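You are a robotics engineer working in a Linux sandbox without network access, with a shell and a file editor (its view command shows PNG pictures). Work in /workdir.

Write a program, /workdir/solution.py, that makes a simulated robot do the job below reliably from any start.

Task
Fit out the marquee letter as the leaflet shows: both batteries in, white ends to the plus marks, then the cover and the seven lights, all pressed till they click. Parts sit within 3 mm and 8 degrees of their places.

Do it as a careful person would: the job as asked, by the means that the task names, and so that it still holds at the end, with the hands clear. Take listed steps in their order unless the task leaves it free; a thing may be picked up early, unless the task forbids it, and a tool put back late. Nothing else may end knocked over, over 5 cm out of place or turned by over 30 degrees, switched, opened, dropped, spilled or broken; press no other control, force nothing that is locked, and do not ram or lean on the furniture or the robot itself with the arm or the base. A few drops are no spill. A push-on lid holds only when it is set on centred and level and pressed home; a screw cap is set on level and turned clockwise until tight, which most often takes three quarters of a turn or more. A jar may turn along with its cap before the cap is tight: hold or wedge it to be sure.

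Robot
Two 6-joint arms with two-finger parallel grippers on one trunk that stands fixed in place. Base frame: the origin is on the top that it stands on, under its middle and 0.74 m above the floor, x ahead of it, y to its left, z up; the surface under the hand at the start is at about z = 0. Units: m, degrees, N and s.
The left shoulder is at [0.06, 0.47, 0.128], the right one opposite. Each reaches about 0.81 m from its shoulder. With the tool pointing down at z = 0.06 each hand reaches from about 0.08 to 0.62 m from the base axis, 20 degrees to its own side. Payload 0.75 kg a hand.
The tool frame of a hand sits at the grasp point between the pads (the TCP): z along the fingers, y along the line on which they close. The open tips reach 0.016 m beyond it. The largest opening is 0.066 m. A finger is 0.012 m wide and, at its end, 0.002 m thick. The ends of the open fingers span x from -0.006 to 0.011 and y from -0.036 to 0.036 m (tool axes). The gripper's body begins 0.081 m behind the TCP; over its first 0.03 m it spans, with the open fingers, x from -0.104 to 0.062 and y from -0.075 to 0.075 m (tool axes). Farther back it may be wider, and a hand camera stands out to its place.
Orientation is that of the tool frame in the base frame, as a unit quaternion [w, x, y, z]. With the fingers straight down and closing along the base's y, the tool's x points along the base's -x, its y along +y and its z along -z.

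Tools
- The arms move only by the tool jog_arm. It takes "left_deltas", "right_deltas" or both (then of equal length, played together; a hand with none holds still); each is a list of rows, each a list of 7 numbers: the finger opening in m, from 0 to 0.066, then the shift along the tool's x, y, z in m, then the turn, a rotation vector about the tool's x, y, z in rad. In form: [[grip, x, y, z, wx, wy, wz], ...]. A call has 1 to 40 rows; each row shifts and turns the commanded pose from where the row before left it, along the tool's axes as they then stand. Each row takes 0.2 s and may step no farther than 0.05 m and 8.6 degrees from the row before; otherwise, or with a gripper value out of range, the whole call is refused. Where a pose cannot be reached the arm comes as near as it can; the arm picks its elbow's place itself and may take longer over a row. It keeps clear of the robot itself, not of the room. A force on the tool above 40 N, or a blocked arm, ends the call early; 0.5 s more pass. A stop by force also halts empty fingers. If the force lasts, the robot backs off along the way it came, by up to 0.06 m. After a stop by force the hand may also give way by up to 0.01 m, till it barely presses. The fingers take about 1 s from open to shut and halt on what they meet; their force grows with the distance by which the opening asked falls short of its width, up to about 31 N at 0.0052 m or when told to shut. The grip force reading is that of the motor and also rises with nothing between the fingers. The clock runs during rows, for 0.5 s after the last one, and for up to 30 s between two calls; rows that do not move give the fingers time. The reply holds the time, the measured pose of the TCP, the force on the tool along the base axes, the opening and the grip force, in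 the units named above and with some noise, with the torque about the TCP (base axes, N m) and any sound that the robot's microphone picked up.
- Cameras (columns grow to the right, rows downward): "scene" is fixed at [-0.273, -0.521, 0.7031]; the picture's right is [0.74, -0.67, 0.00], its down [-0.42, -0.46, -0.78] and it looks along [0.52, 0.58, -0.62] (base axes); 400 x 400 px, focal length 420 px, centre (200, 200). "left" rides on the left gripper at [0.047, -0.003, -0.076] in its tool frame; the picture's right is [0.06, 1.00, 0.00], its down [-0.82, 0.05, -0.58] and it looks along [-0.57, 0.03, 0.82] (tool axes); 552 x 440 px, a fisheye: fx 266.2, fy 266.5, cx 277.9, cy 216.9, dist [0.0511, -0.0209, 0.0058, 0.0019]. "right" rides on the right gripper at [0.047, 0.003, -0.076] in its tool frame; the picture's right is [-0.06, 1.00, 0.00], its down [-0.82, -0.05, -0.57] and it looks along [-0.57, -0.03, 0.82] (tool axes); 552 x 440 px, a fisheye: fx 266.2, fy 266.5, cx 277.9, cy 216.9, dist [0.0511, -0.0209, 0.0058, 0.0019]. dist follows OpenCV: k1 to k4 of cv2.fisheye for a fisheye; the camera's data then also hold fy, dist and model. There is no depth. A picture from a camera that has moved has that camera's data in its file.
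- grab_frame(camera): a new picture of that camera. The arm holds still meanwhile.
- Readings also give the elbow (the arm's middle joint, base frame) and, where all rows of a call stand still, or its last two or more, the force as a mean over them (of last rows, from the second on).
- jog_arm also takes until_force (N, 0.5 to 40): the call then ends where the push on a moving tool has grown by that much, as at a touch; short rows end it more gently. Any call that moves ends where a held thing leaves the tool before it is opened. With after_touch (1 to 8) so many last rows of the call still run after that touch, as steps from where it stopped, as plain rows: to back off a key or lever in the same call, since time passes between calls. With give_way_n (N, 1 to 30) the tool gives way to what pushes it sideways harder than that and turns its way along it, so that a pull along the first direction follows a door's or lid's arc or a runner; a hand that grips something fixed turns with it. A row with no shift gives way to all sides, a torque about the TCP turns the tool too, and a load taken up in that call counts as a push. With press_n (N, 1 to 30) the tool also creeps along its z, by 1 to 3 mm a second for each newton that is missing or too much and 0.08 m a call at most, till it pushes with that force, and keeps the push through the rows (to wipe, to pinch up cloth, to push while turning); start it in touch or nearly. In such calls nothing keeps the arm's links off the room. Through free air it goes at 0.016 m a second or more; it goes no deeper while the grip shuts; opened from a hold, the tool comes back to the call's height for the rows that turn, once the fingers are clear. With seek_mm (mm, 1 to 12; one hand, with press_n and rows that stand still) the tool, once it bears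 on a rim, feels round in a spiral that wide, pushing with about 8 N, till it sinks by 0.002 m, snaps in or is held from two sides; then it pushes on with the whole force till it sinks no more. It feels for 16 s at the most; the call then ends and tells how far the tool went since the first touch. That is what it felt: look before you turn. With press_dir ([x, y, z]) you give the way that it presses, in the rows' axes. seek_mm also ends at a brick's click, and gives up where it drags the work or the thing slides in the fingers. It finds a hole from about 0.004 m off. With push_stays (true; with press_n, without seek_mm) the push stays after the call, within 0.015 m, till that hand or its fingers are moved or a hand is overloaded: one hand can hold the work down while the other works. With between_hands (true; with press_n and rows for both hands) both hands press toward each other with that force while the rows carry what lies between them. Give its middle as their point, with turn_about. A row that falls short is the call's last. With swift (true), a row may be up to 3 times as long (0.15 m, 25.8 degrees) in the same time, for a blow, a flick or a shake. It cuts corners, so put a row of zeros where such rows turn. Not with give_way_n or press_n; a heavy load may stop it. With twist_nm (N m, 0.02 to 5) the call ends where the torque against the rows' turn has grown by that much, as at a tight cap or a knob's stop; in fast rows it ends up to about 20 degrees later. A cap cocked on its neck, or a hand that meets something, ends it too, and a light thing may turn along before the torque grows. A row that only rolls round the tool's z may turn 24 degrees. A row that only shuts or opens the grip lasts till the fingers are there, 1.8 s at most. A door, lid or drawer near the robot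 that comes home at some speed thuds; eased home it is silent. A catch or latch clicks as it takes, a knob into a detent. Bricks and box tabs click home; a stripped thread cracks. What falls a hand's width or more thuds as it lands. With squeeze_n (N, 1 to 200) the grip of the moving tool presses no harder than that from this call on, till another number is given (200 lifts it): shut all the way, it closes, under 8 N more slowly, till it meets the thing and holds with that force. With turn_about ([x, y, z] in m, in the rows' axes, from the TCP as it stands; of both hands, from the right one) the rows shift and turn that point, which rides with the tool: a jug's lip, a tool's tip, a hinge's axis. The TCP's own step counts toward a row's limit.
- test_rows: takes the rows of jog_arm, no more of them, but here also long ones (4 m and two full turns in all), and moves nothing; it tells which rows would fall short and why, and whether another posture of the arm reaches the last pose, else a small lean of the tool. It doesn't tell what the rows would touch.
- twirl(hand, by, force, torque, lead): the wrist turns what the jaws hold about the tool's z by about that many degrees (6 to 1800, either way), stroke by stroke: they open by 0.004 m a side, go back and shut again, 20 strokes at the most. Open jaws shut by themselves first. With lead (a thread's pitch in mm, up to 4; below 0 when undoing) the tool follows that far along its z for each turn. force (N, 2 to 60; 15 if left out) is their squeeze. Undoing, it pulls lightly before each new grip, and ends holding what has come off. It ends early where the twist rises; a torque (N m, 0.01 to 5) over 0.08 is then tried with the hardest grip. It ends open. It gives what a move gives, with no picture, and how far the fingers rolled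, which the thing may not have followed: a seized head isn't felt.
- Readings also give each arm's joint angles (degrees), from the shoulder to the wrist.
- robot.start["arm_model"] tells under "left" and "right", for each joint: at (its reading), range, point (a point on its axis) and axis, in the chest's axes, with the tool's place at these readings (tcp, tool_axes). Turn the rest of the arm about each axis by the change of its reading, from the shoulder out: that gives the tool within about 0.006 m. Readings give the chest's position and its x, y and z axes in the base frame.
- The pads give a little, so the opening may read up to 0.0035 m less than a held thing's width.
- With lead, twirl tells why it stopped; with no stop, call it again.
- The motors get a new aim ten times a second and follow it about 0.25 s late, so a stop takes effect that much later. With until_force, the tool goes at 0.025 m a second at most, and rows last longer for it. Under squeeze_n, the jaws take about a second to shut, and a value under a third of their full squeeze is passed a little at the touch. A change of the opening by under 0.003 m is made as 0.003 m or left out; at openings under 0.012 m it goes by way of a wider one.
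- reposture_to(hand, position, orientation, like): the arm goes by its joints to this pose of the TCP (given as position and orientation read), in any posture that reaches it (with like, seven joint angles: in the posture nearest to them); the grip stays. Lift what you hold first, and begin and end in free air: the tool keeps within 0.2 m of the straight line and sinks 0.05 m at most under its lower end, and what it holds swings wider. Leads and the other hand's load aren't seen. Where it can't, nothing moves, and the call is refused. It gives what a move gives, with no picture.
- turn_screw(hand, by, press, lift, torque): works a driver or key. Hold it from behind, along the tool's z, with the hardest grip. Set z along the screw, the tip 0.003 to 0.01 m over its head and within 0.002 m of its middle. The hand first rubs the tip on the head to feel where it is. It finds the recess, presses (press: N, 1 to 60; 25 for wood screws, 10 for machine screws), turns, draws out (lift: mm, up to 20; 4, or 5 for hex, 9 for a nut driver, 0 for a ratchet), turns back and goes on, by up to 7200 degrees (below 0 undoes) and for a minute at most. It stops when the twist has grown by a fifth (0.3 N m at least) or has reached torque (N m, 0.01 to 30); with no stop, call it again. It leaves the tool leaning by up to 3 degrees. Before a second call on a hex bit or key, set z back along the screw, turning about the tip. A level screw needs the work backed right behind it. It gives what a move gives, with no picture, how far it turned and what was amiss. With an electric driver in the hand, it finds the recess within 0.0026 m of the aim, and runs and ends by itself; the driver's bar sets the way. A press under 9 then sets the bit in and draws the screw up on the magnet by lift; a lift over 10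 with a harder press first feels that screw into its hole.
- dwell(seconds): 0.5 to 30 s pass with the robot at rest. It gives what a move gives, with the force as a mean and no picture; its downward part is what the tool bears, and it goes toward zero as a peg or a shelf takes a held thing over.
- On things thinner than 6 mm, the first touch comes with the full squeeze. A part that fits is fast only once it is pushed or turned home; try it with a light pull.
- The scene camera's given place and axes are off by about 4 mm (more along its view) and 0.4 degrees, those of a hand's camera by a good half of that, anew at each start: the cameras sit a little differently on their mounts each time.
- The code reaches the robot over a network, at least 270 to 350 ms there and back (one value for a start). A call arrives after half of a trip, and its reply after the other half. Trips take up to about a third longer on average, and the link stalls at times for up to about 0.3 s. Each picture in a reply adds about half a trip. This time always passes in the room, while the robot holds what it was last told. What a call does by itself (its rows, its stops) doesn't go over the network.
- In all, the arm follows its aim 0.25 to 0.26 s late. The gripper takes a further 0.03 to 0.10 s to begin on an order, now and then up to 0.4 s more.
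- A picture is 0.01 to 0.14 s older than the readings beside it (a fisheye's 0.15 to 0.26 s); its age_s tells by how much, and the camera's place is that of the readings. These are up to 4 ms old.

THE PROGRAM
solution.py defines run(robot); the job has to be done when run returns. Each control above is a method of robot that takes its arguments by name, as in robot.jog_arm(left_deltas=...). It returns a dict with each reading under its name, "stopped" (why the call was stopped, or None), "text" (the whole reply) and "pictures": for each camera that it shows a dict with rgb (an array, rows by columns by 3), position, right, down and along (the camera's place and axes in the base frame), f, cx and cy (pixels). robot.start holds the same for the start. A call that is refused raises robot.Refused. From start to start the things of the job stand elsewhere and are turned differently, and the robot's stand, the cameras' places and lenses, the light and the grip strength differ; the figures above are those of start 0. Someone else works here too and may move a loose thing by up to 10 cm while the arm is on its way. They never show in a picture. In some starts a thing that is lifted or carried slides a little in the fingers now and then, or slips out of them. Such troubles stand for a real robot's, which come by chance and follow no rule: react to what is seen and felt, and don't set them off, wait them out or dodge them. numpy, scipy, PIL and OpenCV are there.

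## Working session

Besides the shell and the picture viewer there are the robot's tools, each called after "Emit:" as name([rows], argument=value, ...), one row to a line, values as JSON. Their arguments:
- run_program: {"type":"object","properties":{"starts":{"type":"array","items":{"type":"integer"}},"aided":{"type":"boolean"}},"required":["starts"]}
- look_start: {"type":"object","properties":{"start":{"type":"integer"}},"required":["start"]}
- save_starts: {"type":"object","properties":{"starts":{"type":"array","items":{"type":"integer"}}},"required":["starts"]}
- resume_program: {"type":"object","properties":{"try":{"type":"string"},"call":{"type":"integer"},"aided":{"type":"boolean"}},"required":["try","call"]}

Start 0 reads:
t: 0.0
left_position: [0.3459, 0.0699, 0.2581]
left_orientation: [-0.008, 0.004, 1.0, 0.01]
left_contact_force: [-0.5, -0.8, 0.5]
left_wrist_torque: [0.01, 0.01, -0.04]
left_gripper_width: 0.0661
left_grip_force: 0.2
left_joint angles: [54.4, 35.1, 0.0, 31.7, 0.1, 114.7, 54.0]
left_elbow: [0.189, 0.2899, 0.3391]
right_position: [0.297, -0.1918, 0.2605]
right_orientation: [-0.007, -0.002, 1.0, -0.007]
right_contact_force: [-0.3, 0.1, -0.2]
right_wrist_torque: [0.0, -0.03, -0.02]
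right_gripper_width: 0.0661
right_grip_force: 0.1
right_joint angles: [49.5, 2.3, 0.0, 81.0, 0.1, 97.9, 49.3]
right_elbow: [0.1068, -0.415, 0.4248]
chest position: [-0.0001, -0.0, 0.1279]
chest axes: [[1.0, 0.0, 0.0], [0.0, 1.0, 0.0], [0.0, 0.0, 1.0]]
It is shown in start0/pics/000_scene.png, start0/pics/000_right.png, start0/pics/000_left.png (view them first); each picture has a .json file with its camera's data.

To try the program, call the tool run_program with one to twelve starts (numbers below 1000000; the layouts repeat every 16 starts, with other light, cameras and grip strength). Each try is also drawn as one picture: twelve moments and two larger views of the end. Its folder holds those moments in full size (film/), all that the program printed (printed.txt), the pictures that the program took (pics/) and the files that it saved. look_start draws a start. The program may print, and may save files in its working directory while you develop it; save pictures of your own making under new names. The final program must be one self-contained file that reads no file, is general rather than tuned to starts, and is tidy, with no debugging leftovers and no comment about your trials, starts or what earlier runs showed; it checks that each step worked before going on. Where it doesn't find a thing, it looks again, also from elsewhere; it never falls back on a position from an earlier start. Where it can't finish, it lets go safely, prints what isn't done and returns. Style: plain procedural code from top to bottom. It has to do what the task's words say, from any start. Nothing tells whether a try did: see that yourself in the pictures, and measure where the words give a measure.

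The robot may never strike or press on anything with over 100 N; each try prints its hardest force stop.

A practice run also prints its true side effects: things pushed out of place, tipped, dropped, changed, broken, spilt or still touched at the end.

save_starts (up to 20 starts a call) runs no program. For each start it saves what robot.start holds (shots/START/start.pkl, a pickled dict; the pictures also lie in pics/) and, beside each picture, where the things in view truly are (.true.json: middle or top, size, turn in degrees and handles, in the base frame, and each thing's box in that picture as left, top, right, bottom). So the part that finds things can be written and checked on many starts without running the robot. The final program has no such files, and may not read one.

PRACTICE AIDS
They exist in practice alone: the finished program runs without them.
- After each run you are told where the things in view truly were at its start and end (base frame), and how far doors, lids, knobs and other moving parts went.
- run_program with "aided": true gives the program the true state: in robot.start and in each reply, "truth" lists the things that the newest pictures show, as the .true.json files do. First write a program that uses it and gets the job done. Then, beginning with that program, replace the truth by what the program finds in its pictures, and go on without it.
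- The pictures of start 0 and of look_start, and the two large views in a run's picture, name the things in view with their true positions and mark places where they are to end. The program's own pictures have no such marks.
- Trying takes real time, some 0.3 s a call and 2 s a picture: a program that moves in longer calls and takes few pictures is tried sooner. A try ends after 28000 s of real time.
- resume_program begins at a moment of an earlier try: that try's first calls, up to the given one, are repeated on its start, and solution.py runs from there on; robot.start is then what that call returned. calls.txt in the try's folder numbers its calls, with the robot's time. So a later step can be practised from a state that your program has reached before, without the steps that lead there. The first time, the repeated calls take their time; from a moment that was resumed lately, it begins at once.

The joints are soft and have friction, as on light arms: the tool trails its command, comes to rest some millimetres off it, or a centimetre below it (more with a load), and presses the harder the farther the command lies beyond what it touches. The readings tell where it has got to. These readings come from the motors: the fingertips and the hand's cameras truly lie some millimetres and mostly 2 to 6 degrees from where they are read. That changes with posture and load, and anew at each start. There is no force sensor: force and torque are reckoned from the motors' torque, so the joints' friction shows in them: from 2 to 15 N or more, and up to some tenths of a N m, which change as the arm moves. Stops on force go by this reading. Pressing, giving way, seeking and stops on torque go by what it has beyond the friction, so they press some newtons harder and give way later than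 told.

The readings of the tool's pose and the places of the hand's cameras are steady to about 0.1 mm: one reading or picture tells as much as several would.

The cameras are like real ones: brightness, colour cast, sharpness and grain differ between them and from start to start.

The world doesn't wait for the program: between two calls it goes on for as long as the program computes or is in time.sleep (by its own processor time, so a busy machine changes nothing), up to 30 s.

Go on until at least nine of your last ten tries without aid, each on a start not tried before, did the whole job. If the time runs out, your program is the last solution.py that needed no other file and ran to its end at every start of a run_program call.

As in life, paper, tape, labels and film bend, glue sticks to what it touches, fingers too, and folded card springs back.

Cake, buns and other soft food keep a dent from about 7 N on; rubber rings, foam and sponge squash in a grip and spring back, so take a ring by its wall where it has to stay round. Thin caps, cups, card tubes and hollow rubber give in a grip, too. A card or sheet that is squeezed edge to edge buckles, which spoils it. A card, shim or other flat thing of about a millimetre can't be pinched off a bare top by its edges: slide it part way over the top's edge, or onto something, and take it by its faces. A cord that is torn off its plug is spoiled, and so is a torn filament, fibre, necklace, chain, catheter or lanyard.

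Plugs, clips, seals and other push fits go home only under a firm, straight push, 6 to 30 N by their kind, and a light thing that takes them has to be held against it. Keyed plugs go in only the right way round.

```bash
cd /workdir; ls -laR . | head -50; cat start0/pics/*.json; nproc; free -g; python3 -c "import cv2, numpy, scipy; print(cv2.__version__, numpy.__version__, scipy.__version__)"; pip list 2>/dev/null
```

```text
.:
total 16
drwxr-xr-x  4 agent agent 4096 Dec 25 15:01 .
drwxr-xr-x 22 root  root  4096 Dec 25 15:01 ..
drwxr-xr-x  2 agent agent 4096 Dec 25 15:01 pics
drwxr-xr-x  3 agent agent 4096 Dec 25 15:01 start0

./pics:
total 8
drwxr-xr-x 2 agent agent 4096 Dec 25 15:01 .
drwxr-xr-x 4 agent agent 4096 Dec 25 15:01 ..

./start0:
total 12
drwxr-xr-x 3 agent agent 4096 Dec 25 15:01 .
drwxr-xr-x 4 agent agent 4096 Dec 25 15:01 ..
drwxr-xr-x 2 agent agent 4096 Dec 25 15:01 pics

./start0/pics:
total 972
drwxr-xr-x 2 agent agent   4096 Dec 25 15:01 .
drwxr-xr-x 3 agent agent   4096 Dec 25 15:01 ..
-rw-r--r-- 1 agent agent    274 Jan  1  1970 000_left.json
-rw-r--r-- 1 agent agent 348590 Jan  1  1970 000_left.png
-rw-r--r-- 1 agent agent    274 Jan  1  1970 000_right.json
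-rw-r--r-- 1 agent agent 364221 Jan  1  1970 000_right.png
-rw-r--r-- 1 agent agent    195 Jan  1  1970 000_scene.json
-rw-r--r-- 1 agent agent 254750 Jan  1  1970 000_scene.png
{"position": [0.2996, 0.0657, 0.3345], "right": [-0.0522, 0.9984, 0.0194], "down": [0.8254, 0.0322, 0.5637], "along": [0.5623, 0.0454, -0.8257], "f": 266.2, "cx": 277.9, "cy": 216.9, "fy": 266.5, "dist": [0.0511, -0.0209, 0.0058, 0.0019], "model": "fisheye", "age_s": 0.186}{"position": [0.251, -0.1873, 0.337], "right": [0.0566, 0.9983, -0.0165], "down": [0.8249, -0.0374, 0.564], "along": [0.5625, -0.0455, -0.8256], "f": 266.2, "cx": 277.9, "cy": 216.9, "fy": 266.5, "dist": [0.0511, -0.0209, 0.0058, 0.0019], "model": "fisheye", "age_s": 0.186}{"position": [-0.273, -0.521, 0.7031], "right": [0.7428, -0.6695, 0.0], "down": [-0.4164, -0.462, -0.783], "along": [0.5243, 0.5816, -0.622], "f": 420.1, "cx": 200.0, "cy": 200.0, "age_s": 0.038}2
               total        used        free      shared  buff/cache   available
Mem:               3           0           3           0           0           3
Swap:              0           0           0
4.12.0 2.3.5 1.16.1
```

View /workdir/start0/pics/000_scene.png

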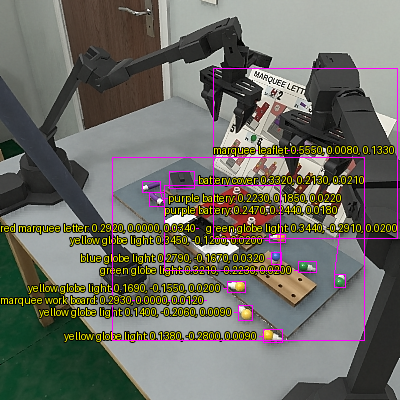

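View /workdir/start0/pics/000_right.png

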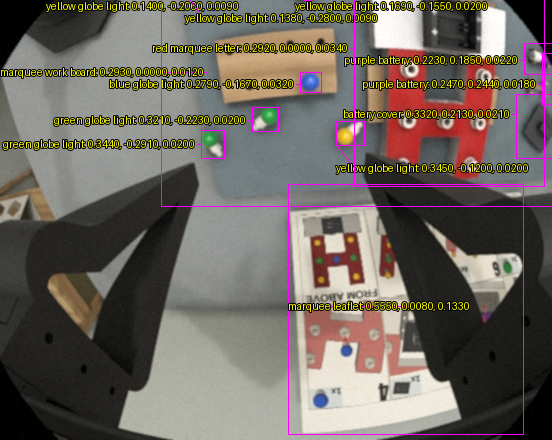

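View /workdir/start0/pics/000_left.png

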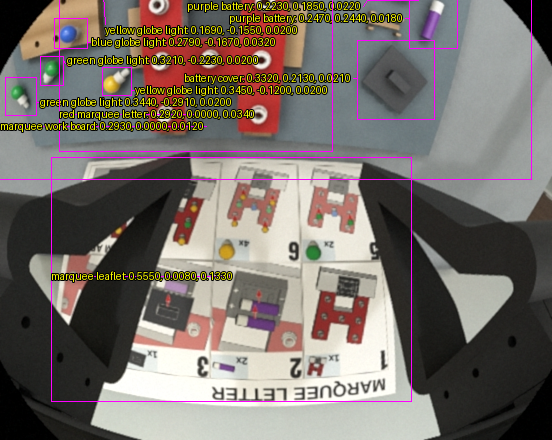

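Emit:
save_starts(starts=[0,1,2,3,4,5,6,7,8,9,10,11,12,13,14,15])

```text
shots/0: start.pkl, pics/000_scene.true.json, pics/000_right.true.json, pics/000_left.true.json
shots/1: start.pkl, pics/000_scene.true.json, pics/000_right.true.json, pics/000_left.true.json
shots/2: start.pkl, pics/000_scene.true.json, pics/000_right.true.json, pics/000_left.true.json
shots/3: start.pkl, pics/000_scene.true.json, pics/000_right.true.json, pics/000_left.true.json
shots/4: start.pkl, pics/000_scene.true.json, pics/000_right.true.json, pics/000_left.true.json
shots/5: start.pkl, pics/000_scene.true.json, pics/000_right.true.json, pics/000_left.true.json
shots/6: start.pkl, pics/000_scene.true.json, pics/000_right.true.json, pics/000_left.true.json
shots/7: start.pkl, pics/000_scene.true.json, pics/000_right.true.json, pics/000_left.true.json
shots/8: start.pkl, pics/000_scene.true.json, pics/000_right.true.json, pics/000_left.true.json
shots/9: start.pkl, pics/000_scene.true.json, pics/000_right.true.json, pics/000_left.true.json
shots/10: start.pkl, pics/000_scene.true.json, pics/000_right.true.json, pics/000_left.true.json
shots/11: start.pkl, pics/000_scene.true.json, pics/000_right.true.json, pics/000_left.true.json
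shots/12: start.pkl, pics/000_scene.true.json, pics/000_right.true.json, pics/000_left.true.json
shots/13: start.pkl, pics/000_scene.true.json, pics/000_right.true.json, pics/000_left.true.json
shots/14: start.pkl, pics/000_scene.true.json, pics/000_right.true.json, pics/000_left.true.json
shots/15: start.pkl, pics/000_scene.true.json, pics/000_right.true.json, pics/000_left.true.json
```

Emit:
look_start(start=1)

```text
t: 0.0
left_position: [0.277, 0.084, 0.2769]
left_orientation: [-0.005, 0.002, 1.0, 0.01]
left_contact_force: [-0.3, 0.5, 0.1]
left_wrist_torque: [-0.02, 0.01, 0.02]
left_gripper_width: 0.0659
left_grip_force: 0.0
left_joint angles: [60.7, 20.4, 0.0, 52.5, 0.0, 108.4, 60.4]
left_elbow: [0.1381, 0.33, 0.3879]
right_position: [0.3212, -0.1459, 0.2656]
right_orientation: [-0.005, -0.003, 1.0, -0.008]
right_contact_force: [0.0, 0.2, -0.5]
right_wrist_torque: [0.04, -0.03, 0.0]
right_gripper_width: 0.0659
right_grip_force: 0.1
right_joint angles: [51.2, 13.0, 0.0, 65.8, 0.0, 102.3, 50.8]
right_elbow: [0.1391, -0.372, 0.4068]
chest position: [0.0001, 0.0, 0.1279]
chest axes: [[1.0, 0.0004, 0.0], [-0.0004, 1.0, 0.0], [0.0, 0.0, 1.0]]
pictures: runs/002_start1/pics/000_scene.png, runs/002_start1/pics/000_right.png, runs/002_start1/pics/000_left.png
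```

```bash
cd /workdir; cat shots/0/pics/000_scene.true.json | python3 -m json.tool | head -150; ls shots/0/pics; python3 -c "
import pickle
s=pickle.load(open('shots/0/start.pkl','rb'))
for k,v in s.items():
    if k=='pictures':
        for c,p in v.items(): print(c,{a:(b if a!='rgb' else b.shape) for a,b in p.items()})
    else: print(k,v)
"
```

```text
{
    "time_s": 0.0,
    "things": [
        {
            "name": "purple battery",
            "centre": [
                0.223,
                0.185,
                0.022
            ],
            "size": [
                0.05,
                0.014,
                0.014
            ],
            "yaw": -90.0,
            "tilt": 0,
            "foot_top_z": [
                0.015,
                0.029
            ],
            "box": [
                149,
                192,
                164,
                206
            ]
        },
        {
            "name": "purple battery",
            "centre": [
                0.247,
                0.244,
                0.018
            ],
            "size": [
                0.05,
                0.014,
                0.014
            ],
            "yaw": 170.0,
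            "tilt": 0,
            "foot_top_z": [
                0.011,
                0.025
            ],
            "box": [
                142,
                181,
                160,
                192
            ]
        },
        {
            "name": "battery cover",
            "centre": [
                0.332,
                0.213,
                0.021
            ],
            "size": [
                0.068,
                0.058,
                0.019
            ],
            "yaw": 61.0,
            "tilt": 0,
            "foot_top_z": [
                0.011,
                0.03
            ],
            "box": [
                169,
                171,
                194,
                188
            ]
        },
        {
            "name": "yellow globe light",
            "centre": [
                0.169,
                -0.155,
                0.02
            ],
            "size": [
                0.021,
                0.021,
                0.038
            ],
            "yaw": 167.0,
            "tilt": 77,
            "foot_top_z": [
                0.003,
                0.036
            ],
            "box": [
                227,
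                281,
                245,
                292
            ]
        },
        {
            "name": "yellow globe light",
            "centre": [
                0.345,
                -0.12,
                0.02
            ],
            "size": [
                0.021,
                0.021,
                0.038
            ],
            "yaw": 72.0,
            "tilt": 77,
            "foot_top_z": [
                0.003,
                0.036
            ],
            "box": [
                269,
                234,
                285,
                242
            ]
        },
        {
            "name": "yellow globe light",
            "centre": [
                0.14,
                -0.206,
                0.009
            ],
            "size": [
                0.021,
                0.021,
                0.038
            ],
            "yaw": 127.0,
            "tilt": 77,
            "foot_top_z": [
                -0.008,
                0.025
            ],
            "box": [
                238,
                305,
                252,
000_left.json
000_left.png
000_left.true.json
000_right.json
000_right.png
000_right.true.json
000_scene.json
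000_scene.png
000_scene.true.json
stopped None
text t: 0.0
left_position: [0.3459, 0.0699, 0.2581]
left_orientation: [-0.008, 0.004, 1.0, 0.01]
left_contact_force: [-0.5, -0.8, 0.5]
left_wrist_torque: [0.01, 0.01, -0.04]
left_gripper_width: 0.0661
left_grip_force: 0.2
left_joint angles: [54.4, 35.1, 0.0, 31.7, 0.1, 114.7, 54.0]
left_elbow: [0.189, 0.2899, 0.3391]
right_position: [0.297, -0.1918, 0.2605]
right_orientation: [-0.007, -0.002, 1.0, -0.007]
right_contact_force: [-0.3, 0.1, -0.2]
right_wrist_torque: [0.0, -0.03, -0.02]
right_gripper_width: 0.0661
right_grip_force: 0.1
right_joint angles: [49.5, 2.3, 0.0, 81.0, 0.1, 97.9, 49.3]
right_elbow: [0.1068, -0.415, 0.4248]
chest position: [-0.0001, -0.0, 0.1279]
chest axes: [[1.0, 0.0, 0.0], [0.0, 1.0, 0.0], [0.0, 0.0, 1.0]]
t 0.0
left_position [0.3459, 0.0699, 0.2581]
left_orientation [-0.008, 0.004, 1.0, 0.01]
left_contact_force [-0.5, -0.8, 0.5]
left_wrist_torque [0.01, 0.01, -0.04]
left_gripper_width 0.0661
left_grip_force 0.2
left_joint angles [54.4, 35.1, 0.0, 31.7, 0.1, 114.7, 54.0]
left_elbow [0.189, 0.2899, 0.3391]
right_position [0.297, -0.1918, 0.2605]
right_orientation [-0.007, -0.002, 1.0, -0.007]
right_contact_force [-0.3, 0.1, -0.2]
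right_wrist_torque [0.0, -0.03, -0.02]
right_gripper_width 0.0661
right_grip_force 0.1
right_joint angles [49.5, 2.3, 0.0, 81.0, 0.1, 97.9, 49.3]
right_elbow [0.1068, -0.415, 0.4248]
chest position [-0.0001, -0.0, 0.1279]
chest axes [[1.0, 0.0, 0.0], [0.0, 1.0, 0.0], [0.0, 0.0, 1.0]]
scene {'position': array([-0.273 , -0.521 ,  0.7031]), 'right': array([ 0.7428, -0.6695,  0.    ]), 'down': array([-0.4164, -0.462 , -0.783 ]), 'along': array([ 0.5243,  0.5816, -0.622 ]), 'f': 420.1, 'cx': 200.0, 'cy': 200.0, 'age_s': 0.038, 'rgb': (400, 400, 3)}
right {'position': array([ 0.251 , -0.1873,  0.337 ]), 'right': array([ 0.0566,  0.9983, -0.0165]), 'down': array([ 0.8249, -0.0374,  0.564 ]), 'along': array([ 0.5625, -0.0455, -0.8256]), 'f': 266.2, 'cx': 277.9, 'cy': 216.9, 'fy': 266.5, 'dist': array([ 0.0511, -0.0209,  0.0058,  0.0019]), 'model': 'fisheye', 'age_s': 0.186, 'rgb': (440, 552, 3)}
left {'position': array([0.2996, 0.0657, 0.3345]), 'right': array([-0.0522,  0.9984,  0.0194]), 'down': array([0.8254, 0.0322, 0.5637]), 'along': array([ 0.5623,  0.0454, -0.8257]), 'f': 266.2, 'cx': 277.9, 'cy': 216.9, 'fy': 266.5, 'dist': array([ 0.0511, -0.0209,  0.0058,  0.0019]), 'model': 'fisheye', 'age_s': 0.186, 'rgb': (440, 552, 3)}
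arm_model {'left': {'at': [54.45, 35.07, 0.0, 31.72, 0.08, 114.67, 54.03], 'range': [[-175.0, 175.0], [-104.0, 70.0], [0.0, 0.0], [2.0, 178.0], [-175.0, 175.0], [-105.0, 126.0], [-175.0, 175.0]], 'point': [[0.06, 0.47, -0.048], [0.06, 0.47, 0.0], [0.06, 0.47, 0.0], [0.1886, 0.2901, 0.2114], [0.2954, 0.1406, 0.2902], [0.3489, 0.0658, 0.3296], [0.3472, 0.0679, 0.2249]], 'axis': [[0.0, 0.0, -1.0], [0.8136, 0.5815, 0.0], [0.0, 0.0, 0.0], [0.8136, 0.5815, 0.0], [-0.5344, 0.7477, -0.3942], [0.8139, 0.581, -0.0013], [0.0158, -0.0199, 0.9997]], 'slides': [False, False, False, False, False, False, False], 'tcp': [0.3458, 0.0698, 0.1299], 'tool_axes': [[-0.9999, 0.0069, 0.0151], [0.0072, 0.9998, 0.0198], [-0.015, 0.0199, -0.9997]]}, 'right': {'at': [49.52, 2.33, 0.0, 80.97, 0.11, 97.89, 49.29], 'range': [[-175.0, 175.0], [-104.0, 70.0], [0.0, 0.0], [2.0, 178.0], [-175.0, 175.0], [-105.0, 126.0], [-175.0, 175.0]], 'point': [[0.06, -0.47, -0.048], [0.06, -0.47, 0.0], [0.06, -0.47, 0.0], [0.1066, -0.4155, 0.2974], [0.2355, -0.2644, 0.3207], [0.3, -0.1888, 0.3323], [0.2984, -0.1904, 0.2276]], 'axis': [[0.0, 0.0, 1.0], [-0.7606, 0.6492, 0.0], [0.0, 0.0, 0.0], [-0.7606, 0.6492, 0.0], [0.6448, 0.7554, 0.1166], [-0.7607, 0.6491, 0.0019], [-0.0149, -0.0146, -0.9998]], 'slides': [False, False, False, False, False, False, False], 'tcp': [0.2971, -0.1918, 0.1326], 'tool_axes': [[-0.9999, -0.0033, 0.0142], [-0.0035, 0.9999, -0.0146], [-0.0141, -0.0146, -0.9998]]}}
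```

```bash
cd /workdir; mkdir -p v; python3 -c "
import cv2, numpy as np
ims=[cv2.imread(f'shots/{i}/pics/000_scene.png') for i in range(16)]
for k in range(2):
    rows=[np.hstack([cv2.resize(ims[k*8+r*4+c][60:360,90:400],None,fx=1.5,fy=1.5,interpolation=cv2.INTER_CUBIC) for c in range(4)]) for r in range(2)]
    cv2.imwrite(f'v/scenes{k}.png',np.vstack(rows))
im=cv2.imread('shots/0/pics/000_left.png'); cv2.imwrite('v/a.png',cv2.resize(cv2.rotate(im,cv2.ROTATE_180),None,fx=2.5,fy=2.5,interpolation=cv2.INTER_CUBIC))
im=cv2.imread('shots/0/pics/000_right.png'); cv2.imwrite('v/b.png',cv2.resize(cv2.rotate(im,cv2.ROTATE_180),None,fx=2.5,fy=2.5,interpolation=cv2.INTER_CUBIC))
"
```

```text
(no output)
```

View /workdir/v/scenes0.png

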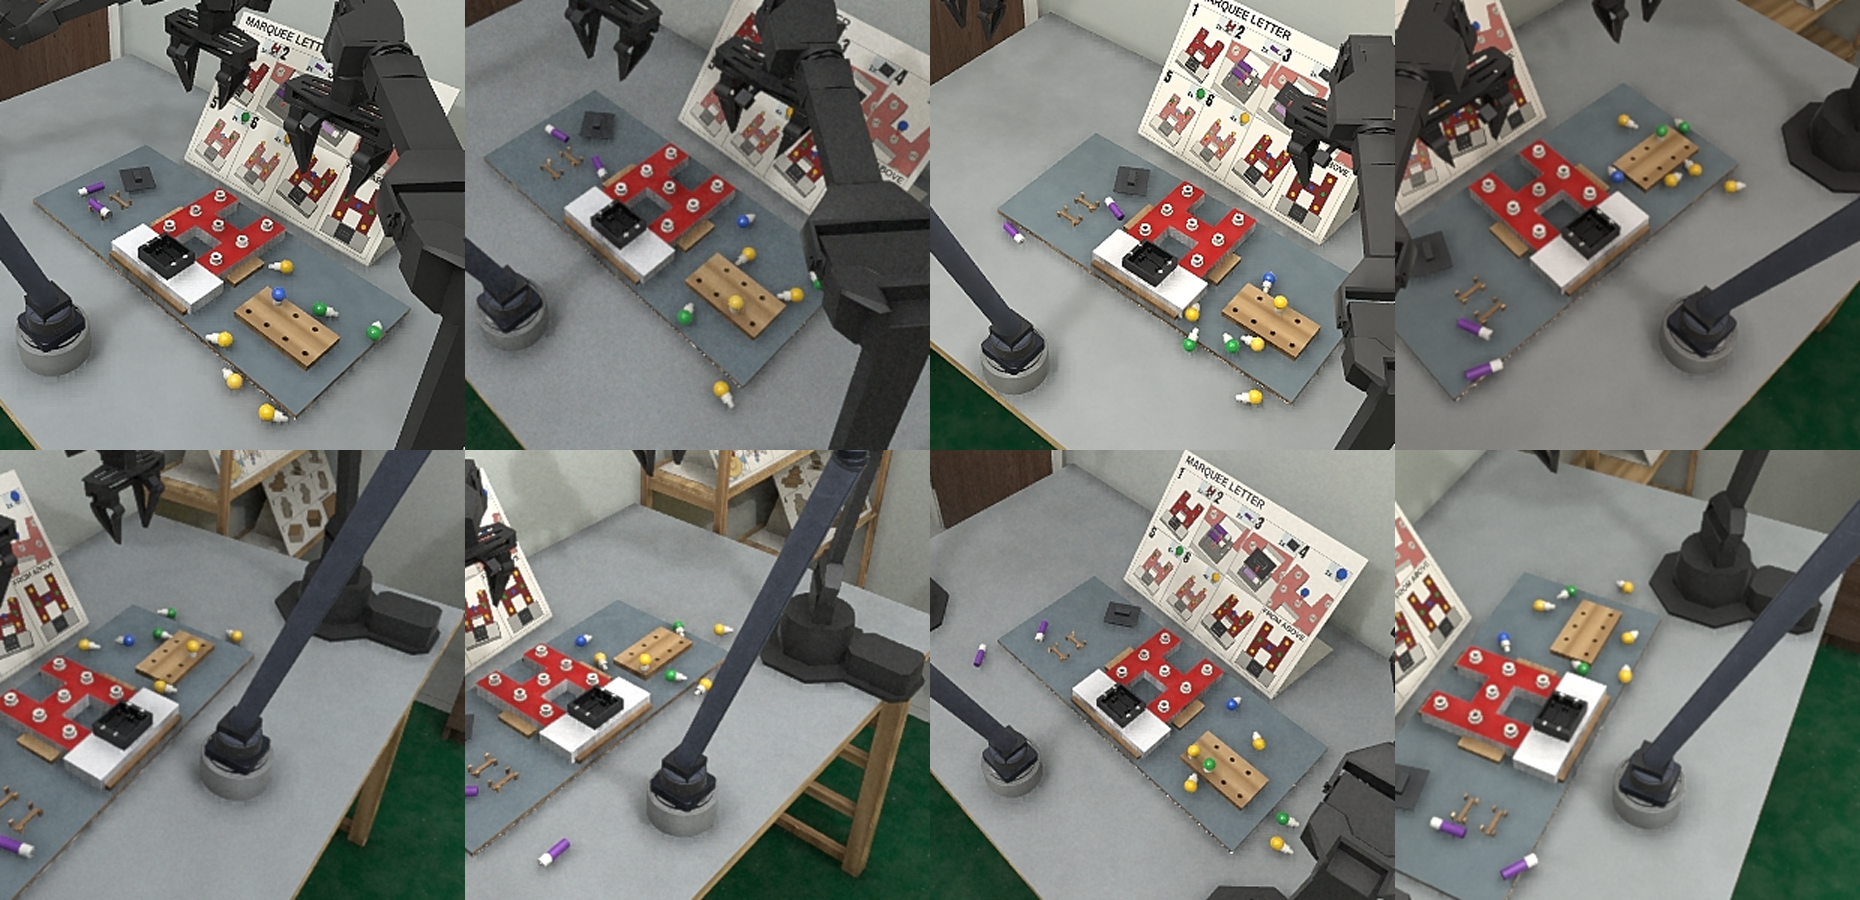

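View /workdir/v/a.png

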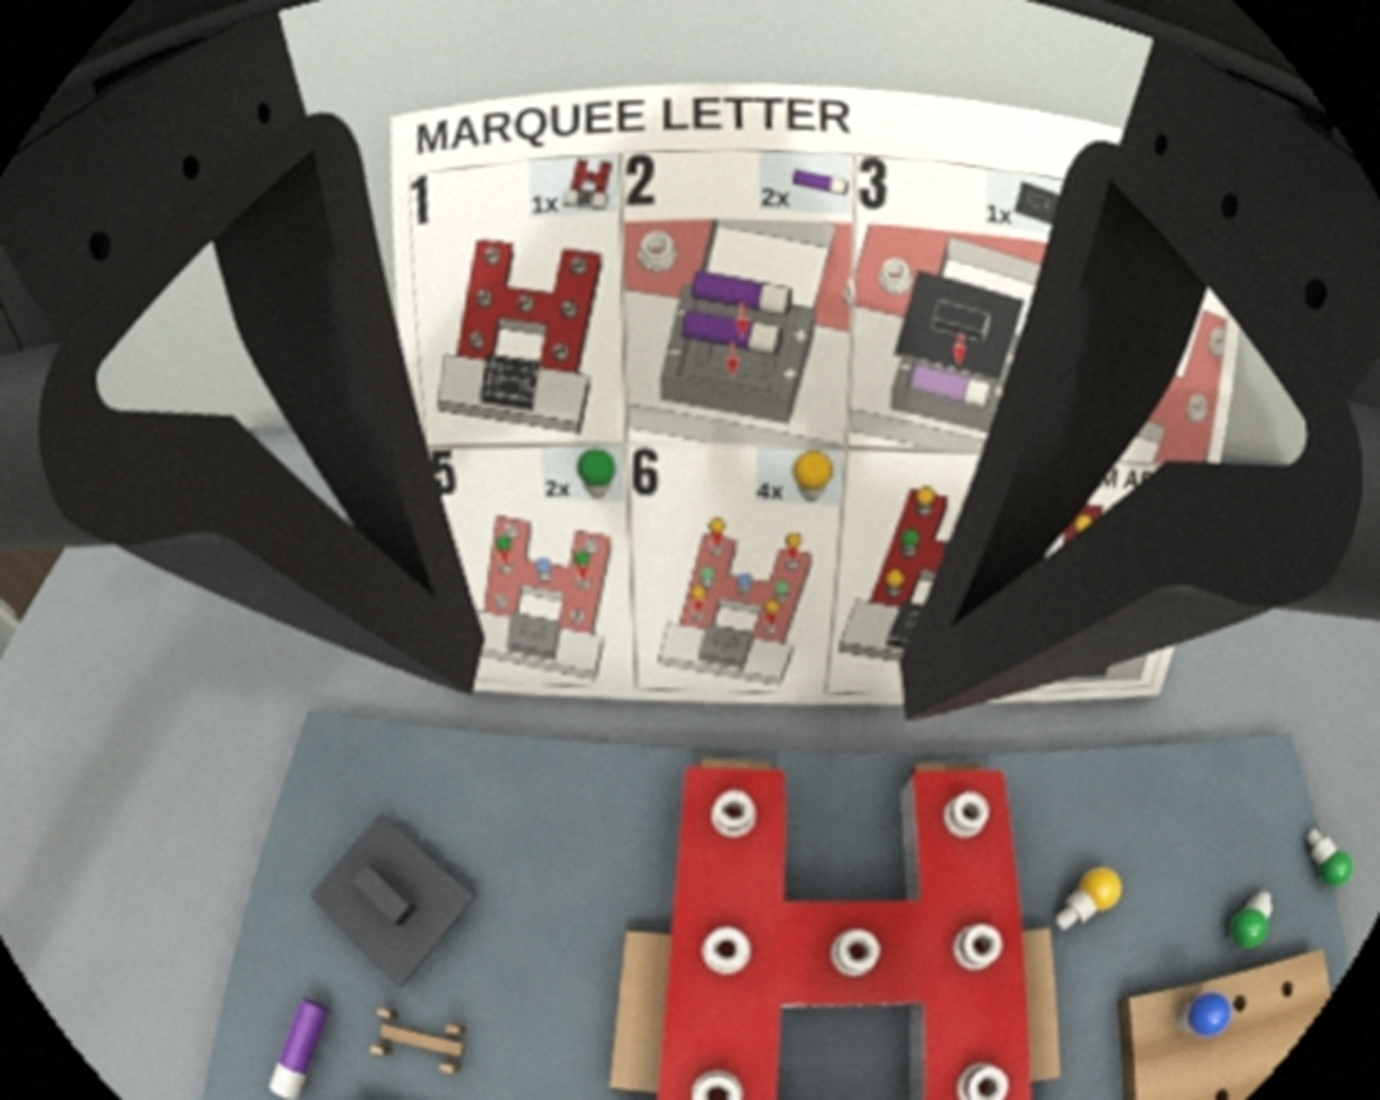

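View /workdir/v/b.png

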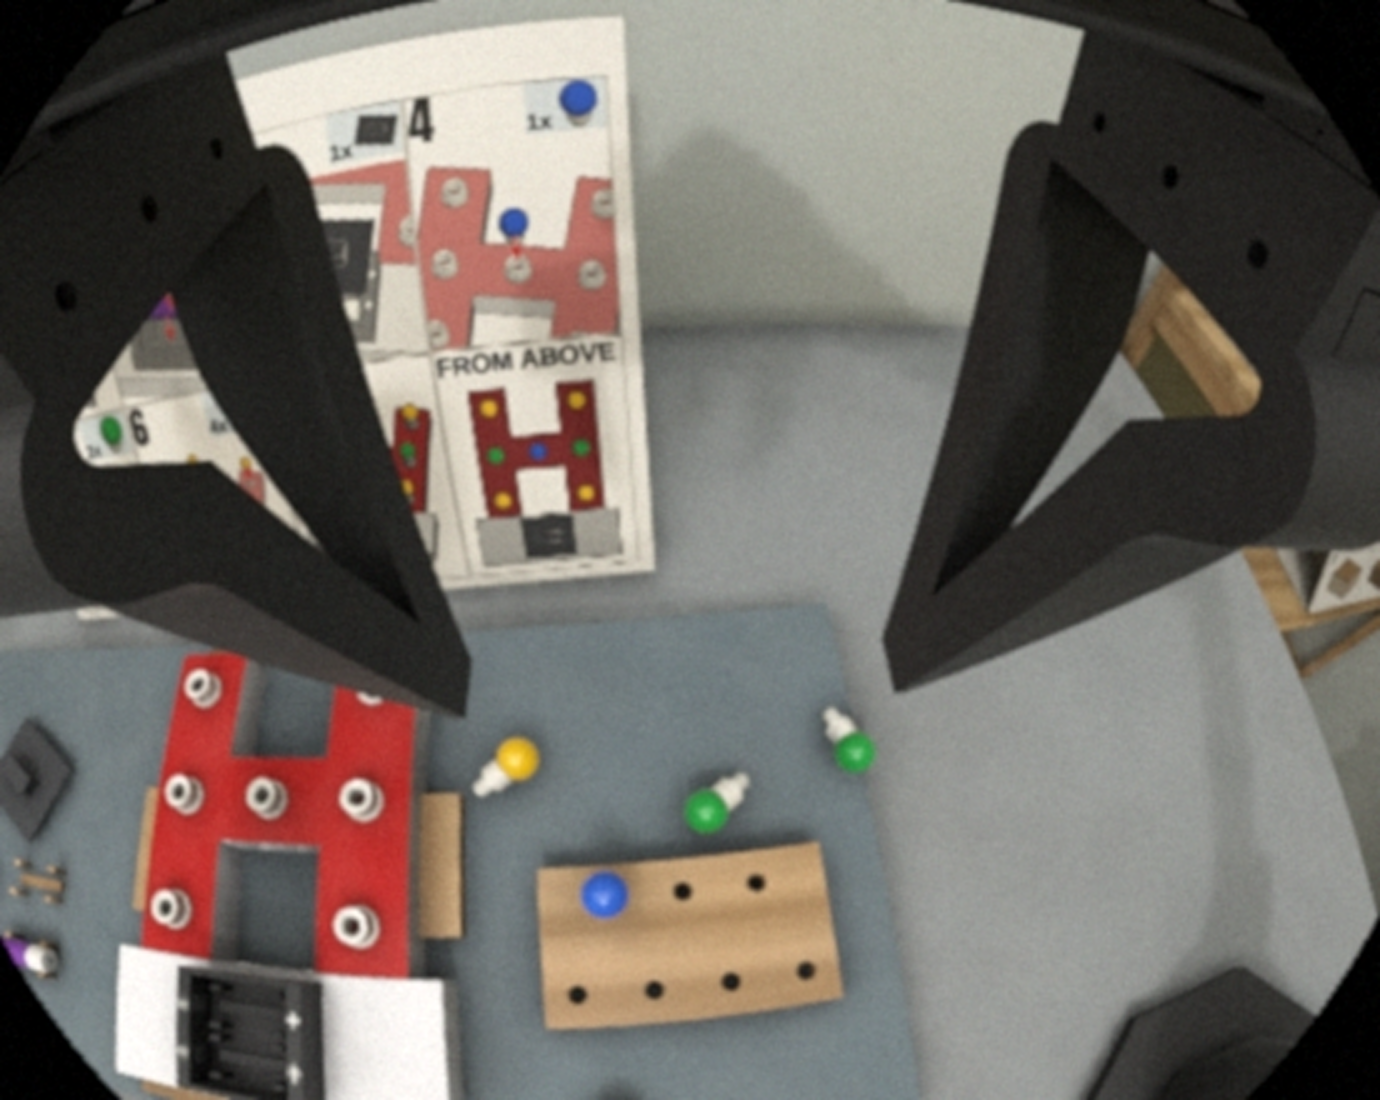

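```bash
cd /workdir; python3 -c "
import json
for i in range(16):
    d={}
    print('--- start',i)
    t=json.load(open(f'shots/{i}/pics/000_scene.true.json'))
    for th in t['things']:
        print('  ',th['name'][:20].ljust(20),th.get('centre'),th.get('size') if i==0 or 'letter' in th['name'] or 'board' in th['name'] else '',th.get('yaw'),th.get('tilt'),{k:v for k,v in th.items() if k not in ('name','centre','size','yaw','tilt','box','foot_top_z')})
"
```

```text
--- start 0
   purple battery       [0.223, 0.185, 0.022] [0.05, 0.014, 0.014] -90.0 0 {}
   purple battery       [0.247, 0.244, 0.018] [0.05, 0.014, 0.014] 170.0 0 {}
   battery cover        [0.332, 0.213, 0.021] [0.068, 0.058, 0.019] 61.0 0 {}
   yellow globe light   [0.169, -0.155, 0.02] [0.021, 0.021, 0.038] 167.0 77 {}
   yellow globe light   [0.345, -0.12, 0.02] [0.021, 0.021, 0.038] 72.0 77 {}
   yellow globe light   [0.14, -0.206, 0.009] [0.021, 0.021, 0.038] 127.0 77 {}
   yellow globe light   [0.138, -0.28, 0.009] [0.021, 0.021, 0.038] -144.0 77 {}
   green globe light    [0.321, -0.223, 0.02] [0.021, 0.021, 0.038] -3.0 77 {}
   green globe light    [0.344, -0.291, 0.02] [0.021, 0.021, 0.038] -33.0 77 {}
   blue globe light     [0.279, -0.167, 0.032] [0.021, 0.021, 0.038] -90.0 0 {}
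   red marquee letter   [0.292, 0.0, 0.034] [0.184, 0.234, 0.046] -90.0 0 {}
   marquee work board   [0.293, 0.0, 0.012] [0.6, 0.27, 0.023] -90.0 0 {}
   marquee leaflet      [0.555, 0.008, 0.133] [0.42, 0.193, 0.265] -89.0 0 {}
--- start 1
   purple battery       [0.288, 0.248, 0.018]  97.0 0 {}
   purple battery       [0.287, 0.13, 0.018]  -113.0 0 {}
   battery cover        [0.358, 0.214, 0.021]  39.0 0 {}
   yellow globe light   [0.315, -0.26, 0.02]  83.0 77 {}
   yellow globe light   [0.319, -0.169, 0.02]  -136.0 77 {}
   yellow globe light   [0.235, -0.218, 0.032]  -90.0 0 {}
   yellow globe light   [0.132, -0.29, 0.009]  171.0 77 {}
   green globe light    [0.367, -0.273, 0.02]  116.0 77 {}
   green globe light    [0.182, -0.174, 0.02]  71.0 77 {}
   blue globe light     [0.38, -0.124, 0.02]  46.0 77 {}
   red marquee letter   [0.292, 0.0, 0.034] [0.184, 0.234, 0.046] -90.0 0 {}
   marquee work board   [0.293, 0.0, 0.012] [0.6, 0.27, 0.023] -90.0 0 {}
   marquee leaflet      [0.575, -0.084, 0.133]  -93.0 0 {}
--- start 2
   purple battery       [0.188, 0.187, 0.007]  -100.0 0 {}
   purple battery       [0.337, 0.087, 0.018]  68.0 0 {}
   battery cover        [0.412, 0.108, 0.021]  31.0 0 {}
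   yellow globe light   [0.243, -0.151, 0.02]  -86.0 77 {}
   yellow globe light   [0.329, -0.251, 0.032]  -90.0 0 {}
   yellow globe light   [0.254, -0.253, 0.02]  142.0 77 {}
   yellow globe light   [0.176, -0.298, 0.009]  -141.0 77 {}
   green globe light    [0.201, -0.179, 0.015]  164.0 122 {}
   green globe light    [0.231, -0.227, 0.02]  7.0 77 {}
   blue globe light     [0.366, -0.209, 0.02]  149.0 77 {}
   red marquee letter   [0.342, -0.05, 0.034] [0.184, 0.234, 0.046] -90.0 0 {}
   marquee work board   [0.343, -0.05, 0.012] [0.6, 0.27, 0.023] -90.0 0 {}
--- start 3
   purple battery       [0.16, 0.246, 0.018]  -112.0 0 {}
   purple battery       [0.215, 0.218, 0.018]  -157.0 0 {}
   battery cover        [0.36, 0.192, 0.021]  158.0 0 {}
   yellow globe light   [0.205, -0.187, 0.02]  -139.0 77 {}
   yellow globe light   [0.344, -0.223, 0.02]  -107.0 77 {}
   yellow globe light   [0.201, -0.227, 0.02]  -17.0 81 {}
   yellow globe light   [0.132, -0.256, 0.009]  -168.0 77 {}
   green globe light    [0.277, -0.287, 0.02]  -66.0 77 {}
   green globe light    [0.279, -0.235, 0.032]  -90.0 0 {}
   blue globe light     [0.278, -0.122, 0.02]  34.0 77 {}
   red marquee letter   [0.292, 0.0, 0.034] [0.184, 0.234, 0.046] -90.0 0 {}
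   marquee work board   [0.293, 0.0, 0.012] [0.6, 0.27, 0.023] -90.0 0 {}
   marquee leaflet      [0.556, 0.073, 0.133]  -89.0 0 {}
--- start 4
   purple battery       [0.152, 0.274, 0.018]  -166.0 0 {}
   purple battery       [0.212, 0.281, 0.018]  -80.0 0 {}
   battery cover        [0.324, 0.207, 0.021]  -16.0 0 {}
   yellow globe light   [0.174, -0.074, 0.02]  -101.0 77 {}
   yellow globe light   [0.348, -0.089, 0.02]  -91.0 77 {}
   yellow globe light   [0.185, -0.168, 0.032]  -90.0 0 {}
   yellow globe light   [0.167, -0.277, 0.009]  -68.0 77 {}
   green globe light    [0.263, -0.188, 0.021]  -160.0 81 {}
   green globe light    [0.305, -0.261, 0.012]  -53.0 101 {}
   blue globe light     [0.308, -0.137, 0.02]  -36.0 77 {}
   red marquee letter   [0.242, 0.05, 0.034] [0.184, 0.234, 0.046] -90.0 0 {}
   marquee leaflet      [0.513, 0.049, 0.133]  -92.0 0 {}
   marquee work board   [0.243, 0.05, 0.012] [0.6, 0.27, 0.023] -90.0 0 {}
--- start 5
   purple battery       [0.078, 0.177, 0.007]  90.0 68 {}
   purple battery       [0.251, 0.192, 0.018]  43.0 0 {}
   battery cover        [0.369, 0.112, 0.021]  -136.0 0 {}
   yellow globe light   [0.235, -0.2, 0.032]  -90.0 0 {}
   yellow globe light   [0.305, -0.168, 0.02]  -155.0 77 {}
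   yellow globe light   [0.139, -0.237, 0.009]  -178.0 77 {}
   yellow globe light   [0.212, -0.401, 0.009]  -32.0 77 {}
   green globe light    [0.264, -0.335, 0.02]  95.0 77 {}
   green globe light    [0.183, -0.22, 0.02]  -91.0 77 {}
   blue globe light     [0.374, -0.196, 0.02]  -38.0 77 {}
   red marquee letter   [0.292, -0.05, 0.034] [0.184, 0.234, 0.046] -90.0 0 {}
   marquee work board   [0.293, -0.05, 0.012] [0.6, 0.27, 0.023] -90.0 0 {}
   marquee leaflet      [0.57, -0.015, 0.133]  -86.0 0 {}
--- start 6
   purple battery       [0.11, 0.243, 0.007]  38.0 135 {}
   purple battery       [0.233, 0.199, 0.018]  -145.0 0 {}
   battery cover        [0.386, 0.12, 0.021]  -58.0 0 {}
   yellow globe light   [0.235, -0.2, 0.032]  -90.0 0 {}
   yellow globe light   [0.344, -0.257, 0.02]  -2.0 77 {}
   yellow globe light   [0.198, -0.231, 0.02]  73.0 77 {}
   yellow globe light   [0.222, -0.398, 0.009]  -124.0 77 {}
   green globe light    [0.235, -0.234, 0.032]  -90.0 0 {}
   green globe light    [0.265, -0.379, 0.009]  -139.0 77 {}
   blue globe light     [0.377, -0.179, 0.02]  51.0 77 {}
--- start 7
   purple battery       [0.11, 0.18, 0.018]  -124.0 0 {}
   purple battery       [0.224, 0.171, 0.018]  3.0 0 {}
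   battery cover        [0.317, 0.142, 0.021]  -78.0 0 {}
   yellow globe light   [0.113, -0.192, 0.02]  -123.0 77 {}
   yellow globe light   [0.299, -0.275, 0.02]  -94.0 77 {}
   yellow globe light   [0.136, -0.272, 0.02]  -156.0 77 {}
   yellow globe light   [0.197, -0.396, 0.009]  -74.0 77 {}
   green globe light    [0.278, -0.322, 0.02]  3.0 77 {}
   green globe light    [0.184, -0.172, 0.02]  24.0 77 {}
   blue globe light     [0.32, -0.169, 0.02]  84.0 77 {}
   red marquee letter   [0.242, -0.05, 0.034] [0.184, 0.234, 0.046] -90.0 0 {}
   marquee work board   [0.243, -0.05, 0.012] [0.6, 0.27, 0.023] -90.0 0 {}
   marquee leaflet      [0.501, 0.003, 0.133]  -90.0 0 {}
--- start 8
   purple battery       [0.147, 0.288, 0.018]  -118.0 0 {}
   purple battery       [0.218, 0.235, 0.022]  -90.0 0 {}
   battery cover        [0.299, 0.256, 0.021]  22.0 0 {}
   yellow globe light   [0.146, -0.105, 0.02]  134.0 77 {}
   yellow globe light   [0.308, -0.142, 0.02]  61.0 77 {}
   yellow globe light   [0.081, -0.167, 0.009]  -147.0 77 {}
   yellow globe light   [0.097, -0.22, 0.012]  -135.0 104 {}
   green globe light    [0.292, -0.292, 0.009]  -131.0 77 {}
   green globe light    [0.314, -0.202, 0.02]  59.0 77 {}
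   blue globe light     [0.292, -0.082, 0.02]  180.0 77 {}
   red marquee letter   [0.242, 0.05, 0.034] [0.184, 0.234, 0.046] -90.0 0 {}
   marquee work board   [0.243, 0.05, 0.012] [0.6, 0.27, 0.023] -90.0 0 {}
   marquee leaflet      [0.514, -0.034, 0.133]  -94.0 0 {}
--- start 9
   purple battery       [0.223, 0.285, 0.022]  -90.0 0 {}
   purple battery       [0.282, 0.337, 0.018]  11.0 0 {}
   battery cover        [0.328, 0.242, 0.021]  -171.0 0 {}
   yellow globe light   [0.308, -0.138, 0.02]  -56.0 77 {}
   yellow globe light   [0.314, -0.04, 0.02]  -106.0 77 {}
   yellow globe light   [0.126, -0.11, 0.009]  -138.0 77 {}
   yellow globe light   [0.221, -0.282, 0.009]  117.0 77 {}
   green globe light    [0.188, -0.073, 0.02]  149.0 77 {}
   green globe light    [0.302, -0.171, 0.02]  162.0 77 {}
   blue globe light     [0.392, -0.054, 0.02]  -127.0 77 {}
   red marquee letter   [0.292, 0.1, 0.034] [0.184, 0.234, 0.046] -90.0 0 {}
   marquee work board   [0.293, 0.1, 0.012] [0.6, 0.27, 0.023] -90.0 0 {}
   marquee leaflet      [0.581, 0.145, 0.133]  -91.0 0 {}
--- start 10
   purple battery       [0.222, 0.248, 0.018]  -111.0 0 {}
   purple battery       [0.286, 0.214, 0.018]  -72.0 0 {}
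   battery cover        [0.375, 0.216, 0.021]  -101.0 0 {}
   yellow globe light   [0.141, -0.103, 0.009]  -63.0 77 {}
   yellow globe light   [0.389, -0.218, 0.02]  -1.0 77 {}
   yellow globe light   [0.178, -0.194, 0.02]  130.0 77 {}
   yellow globe light   [0.132, -0.247, 0.009]  -145.0 77 {}
   green globe light    [0.336, -0.24, 0.02]  17.0 77 {}
   green globe light    [0.323, -0.295, 0.02]  135.0 77 {}
   blue globe light     [0.382, -0.163, 0.02]  80.0 77 {}
   red marquee letter   [0.292, 0.0, 0.034] [0.184, 0.234, 0.046] -90.0 0 {}
   marquee leaflet      [0.56, -0.083, 0.133]  -87.0 0 {}
   marquee work board   [0.293, 0.0, 0.012] [0.6, 0.27, 0.023] -90.0 0 {}
--- start 11
   purple battery       [0.173, 0.185, 0.022]  -90.0 0 {}
   purple battery       [0.233, 0.211, 0.018]  -50.0 0 {}
   battery cover        [0.331, 0.174, 0.021]  66.0 0 {}
   yellow globe light   [0.121, -0.15, 0.02]  135.0 77 {}
   yellow globe light   [0.273, -0.153, 0.02]  -69.0 77 {}
   yellow globe light   [0.132, -0.217, 0.02]  -178.0 77 {}
   yellow globe light   [0.19, -0.353, 0.009]  -79.0 77 {}
   green globe light    [0.302, -0.237, 0.02]  -88.0 77 {}
   green globe light    [0.294, -0.354, 0.009]  53.0 77 {}
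   blue globe light     [0.328, -0.127, 0.02]  68.0 77 {}
   marquee leaflet      [0.516, 0.06, 0.133]  -92.0 0 {}
   red marquee letter   [0.242, 0.0, 0.034] [0.184, 0.234, 0.046] -90.0 0 {}
   marquee work board   [0.243, 0.0, 0.012] [0.6, 0.27, 0.023] -90.0 0 {}
--- start 12
   purple battery       [0.139, 0.218, 0.018]  -10.0 0 {}
   purple battery       [0.088, -0.089, 0.007]  62.0 0 {}
   battery cover        [0.331, 0.153, 0.021]  89.0 0 {}
   yellow globe light   [0.283, -0.278, 0.02]  -60.0 77 {}
   yellow globe light   [0.314, -0.126, 0.02]  -2.0 77 {}
   yellow globe light   [0.07, -0.188, 0.009]  125.0 77 {}
   yellow globe light   [0.11, -0.269, 0.019]  -138.0 71 {}
   green globe light    [0.227, -0.294, 0.02]  -80.0 76 {}
   green globe light    [0.186, -0.123, 0.02]  28.0 77 {}
   blue globe light     [0.287, -0.222, 0.02]  -58.0 77 {}
   marquee leaflet      [0.523, 0.054, 0.133]  -88.0 0 {}
   red marquee letter   [0.242, 0.0, 0.034] [0.184, 0.234, 0.046] -90.0 0 {}
   marquee work board   [0.243, 0.0, 0.012] [0.6, 0.27, 0.023] -90.0 0 {}
--- start 13
   purple battery       [0.169, 0.28, 0.018]  -27.0 0 {}
   purple battery       [0.218, 0.235, 0.022]  -90.0 0 {}
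   battery cover        [0.333, 0.234, 0.021]  -5.0 0 {}
   yellow globe light   [0.185, -0.1, 0.032]  -90.0 0 {}
   yellow globe light   [0.307, -0.095, 0.02]  14.0 77 {}
   yellow globe light   [0.053, -0.158, 0.009]  -78.0 77 {}
   yellow globe light   [0.126, -0.225, 0.02]  150.0 77 {}
   green globe light    [0.326, -0.187, 0.02]  -100.0 77 {}
   green globe light    [0.085, -0.1, 0.009]  -124.0 77 {}
   blue globe light     [0.344, -0.068, 0.02]  151.0 77 {}
   marquee leaflet      [0.509, -0.022, 0.133]  -93.0 0 {}
   red marquee letter   [0.242, 0.05, 0.034] [0.184, 0.234, 0.046] -90.0 0 {}
   marquee work board   [0.243, 0.05, 0.012] [0.6, 0.27, 0.023] -90.0 0 {}
--- start 14
   purple battery       [0.173, 0.235, 0.022]  -90.0 0 {}
   purple battery       [0.12, 0.282, 0.018]  -4.0 0 {}
   battery cover        [0.327, 0.255, 0.021]  -114.0 0 {}
   yellow globe light   [0.095, -0.052, 0.009]  160.0 77 {}
   yellow globe light   [0.298, -0.119, 0.02]  43.0 77 {}
   yellow globe light   [0.152, -0.187, 0.02]  -157.0 77 {}
   yellow globe light   [0.148, -0.284, 0.009]  -75.0 77 {}
   green globe light    [0.306, -0.168, 0.02]  114.0 77 {}
   green globe light    [0.261, -0.198, 0.02]  -82.0 82 {}
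   blue globe light     [0.257, -0.07, 0.02]  48.0 77 {}
   marquee leaflet      [0.506, 0.072, 0.133]  -91.0 0 {}
   red marquee letter   [0.242, 0.05, 0.034] [0.184, 0.234, 0.046] -90.0 0 {}
   marquee work board   [0.243, 0.05, 0.012] [0.6, 0.27, 0.023] -90.0 0 {}
--- start 15
   purple battery       [0.22, 0.279, 0.018]  -46.0 0 {}
   purple battery       [0.305, 0.294, 0.018]  84.0 0 {}
   battery cover        [0.398, 0.235, 0.021]  -90.0 0 {}
   yellow globe light   [0.421, -0.203, 0.02]  -110.0 77 {}
   yellow globe light   [0.414, -0.09, 0.02]  -110.0 77 {}
   yellow globe light   [0.249, -0.145, 0.02]  -109.0 77 {}
   yellow globe light   [0.206, -0.298, 0.009]  -165.0 77 {}
   green globe light    [0.151, -0.094, 0.009]  3.0 77 {}
   green globe light    [0.38, -0.178, 0.02]  122.0 77 {}
   blue globe light     [0.32, -0.07, 0.02]  31.0 77 {}
   red marquee letter   [0.342, 0.05, 0.034] [0.184, 0.234, 0.046] -90.0 0 {}
   marquee work board   [0.343, 0.05, 0.012] [0.6, 0.27, 0.023] -90.0 0 {}
   marquee leaflet      [0.604, 0.121, 0.133]  -89.0 0 {}
```

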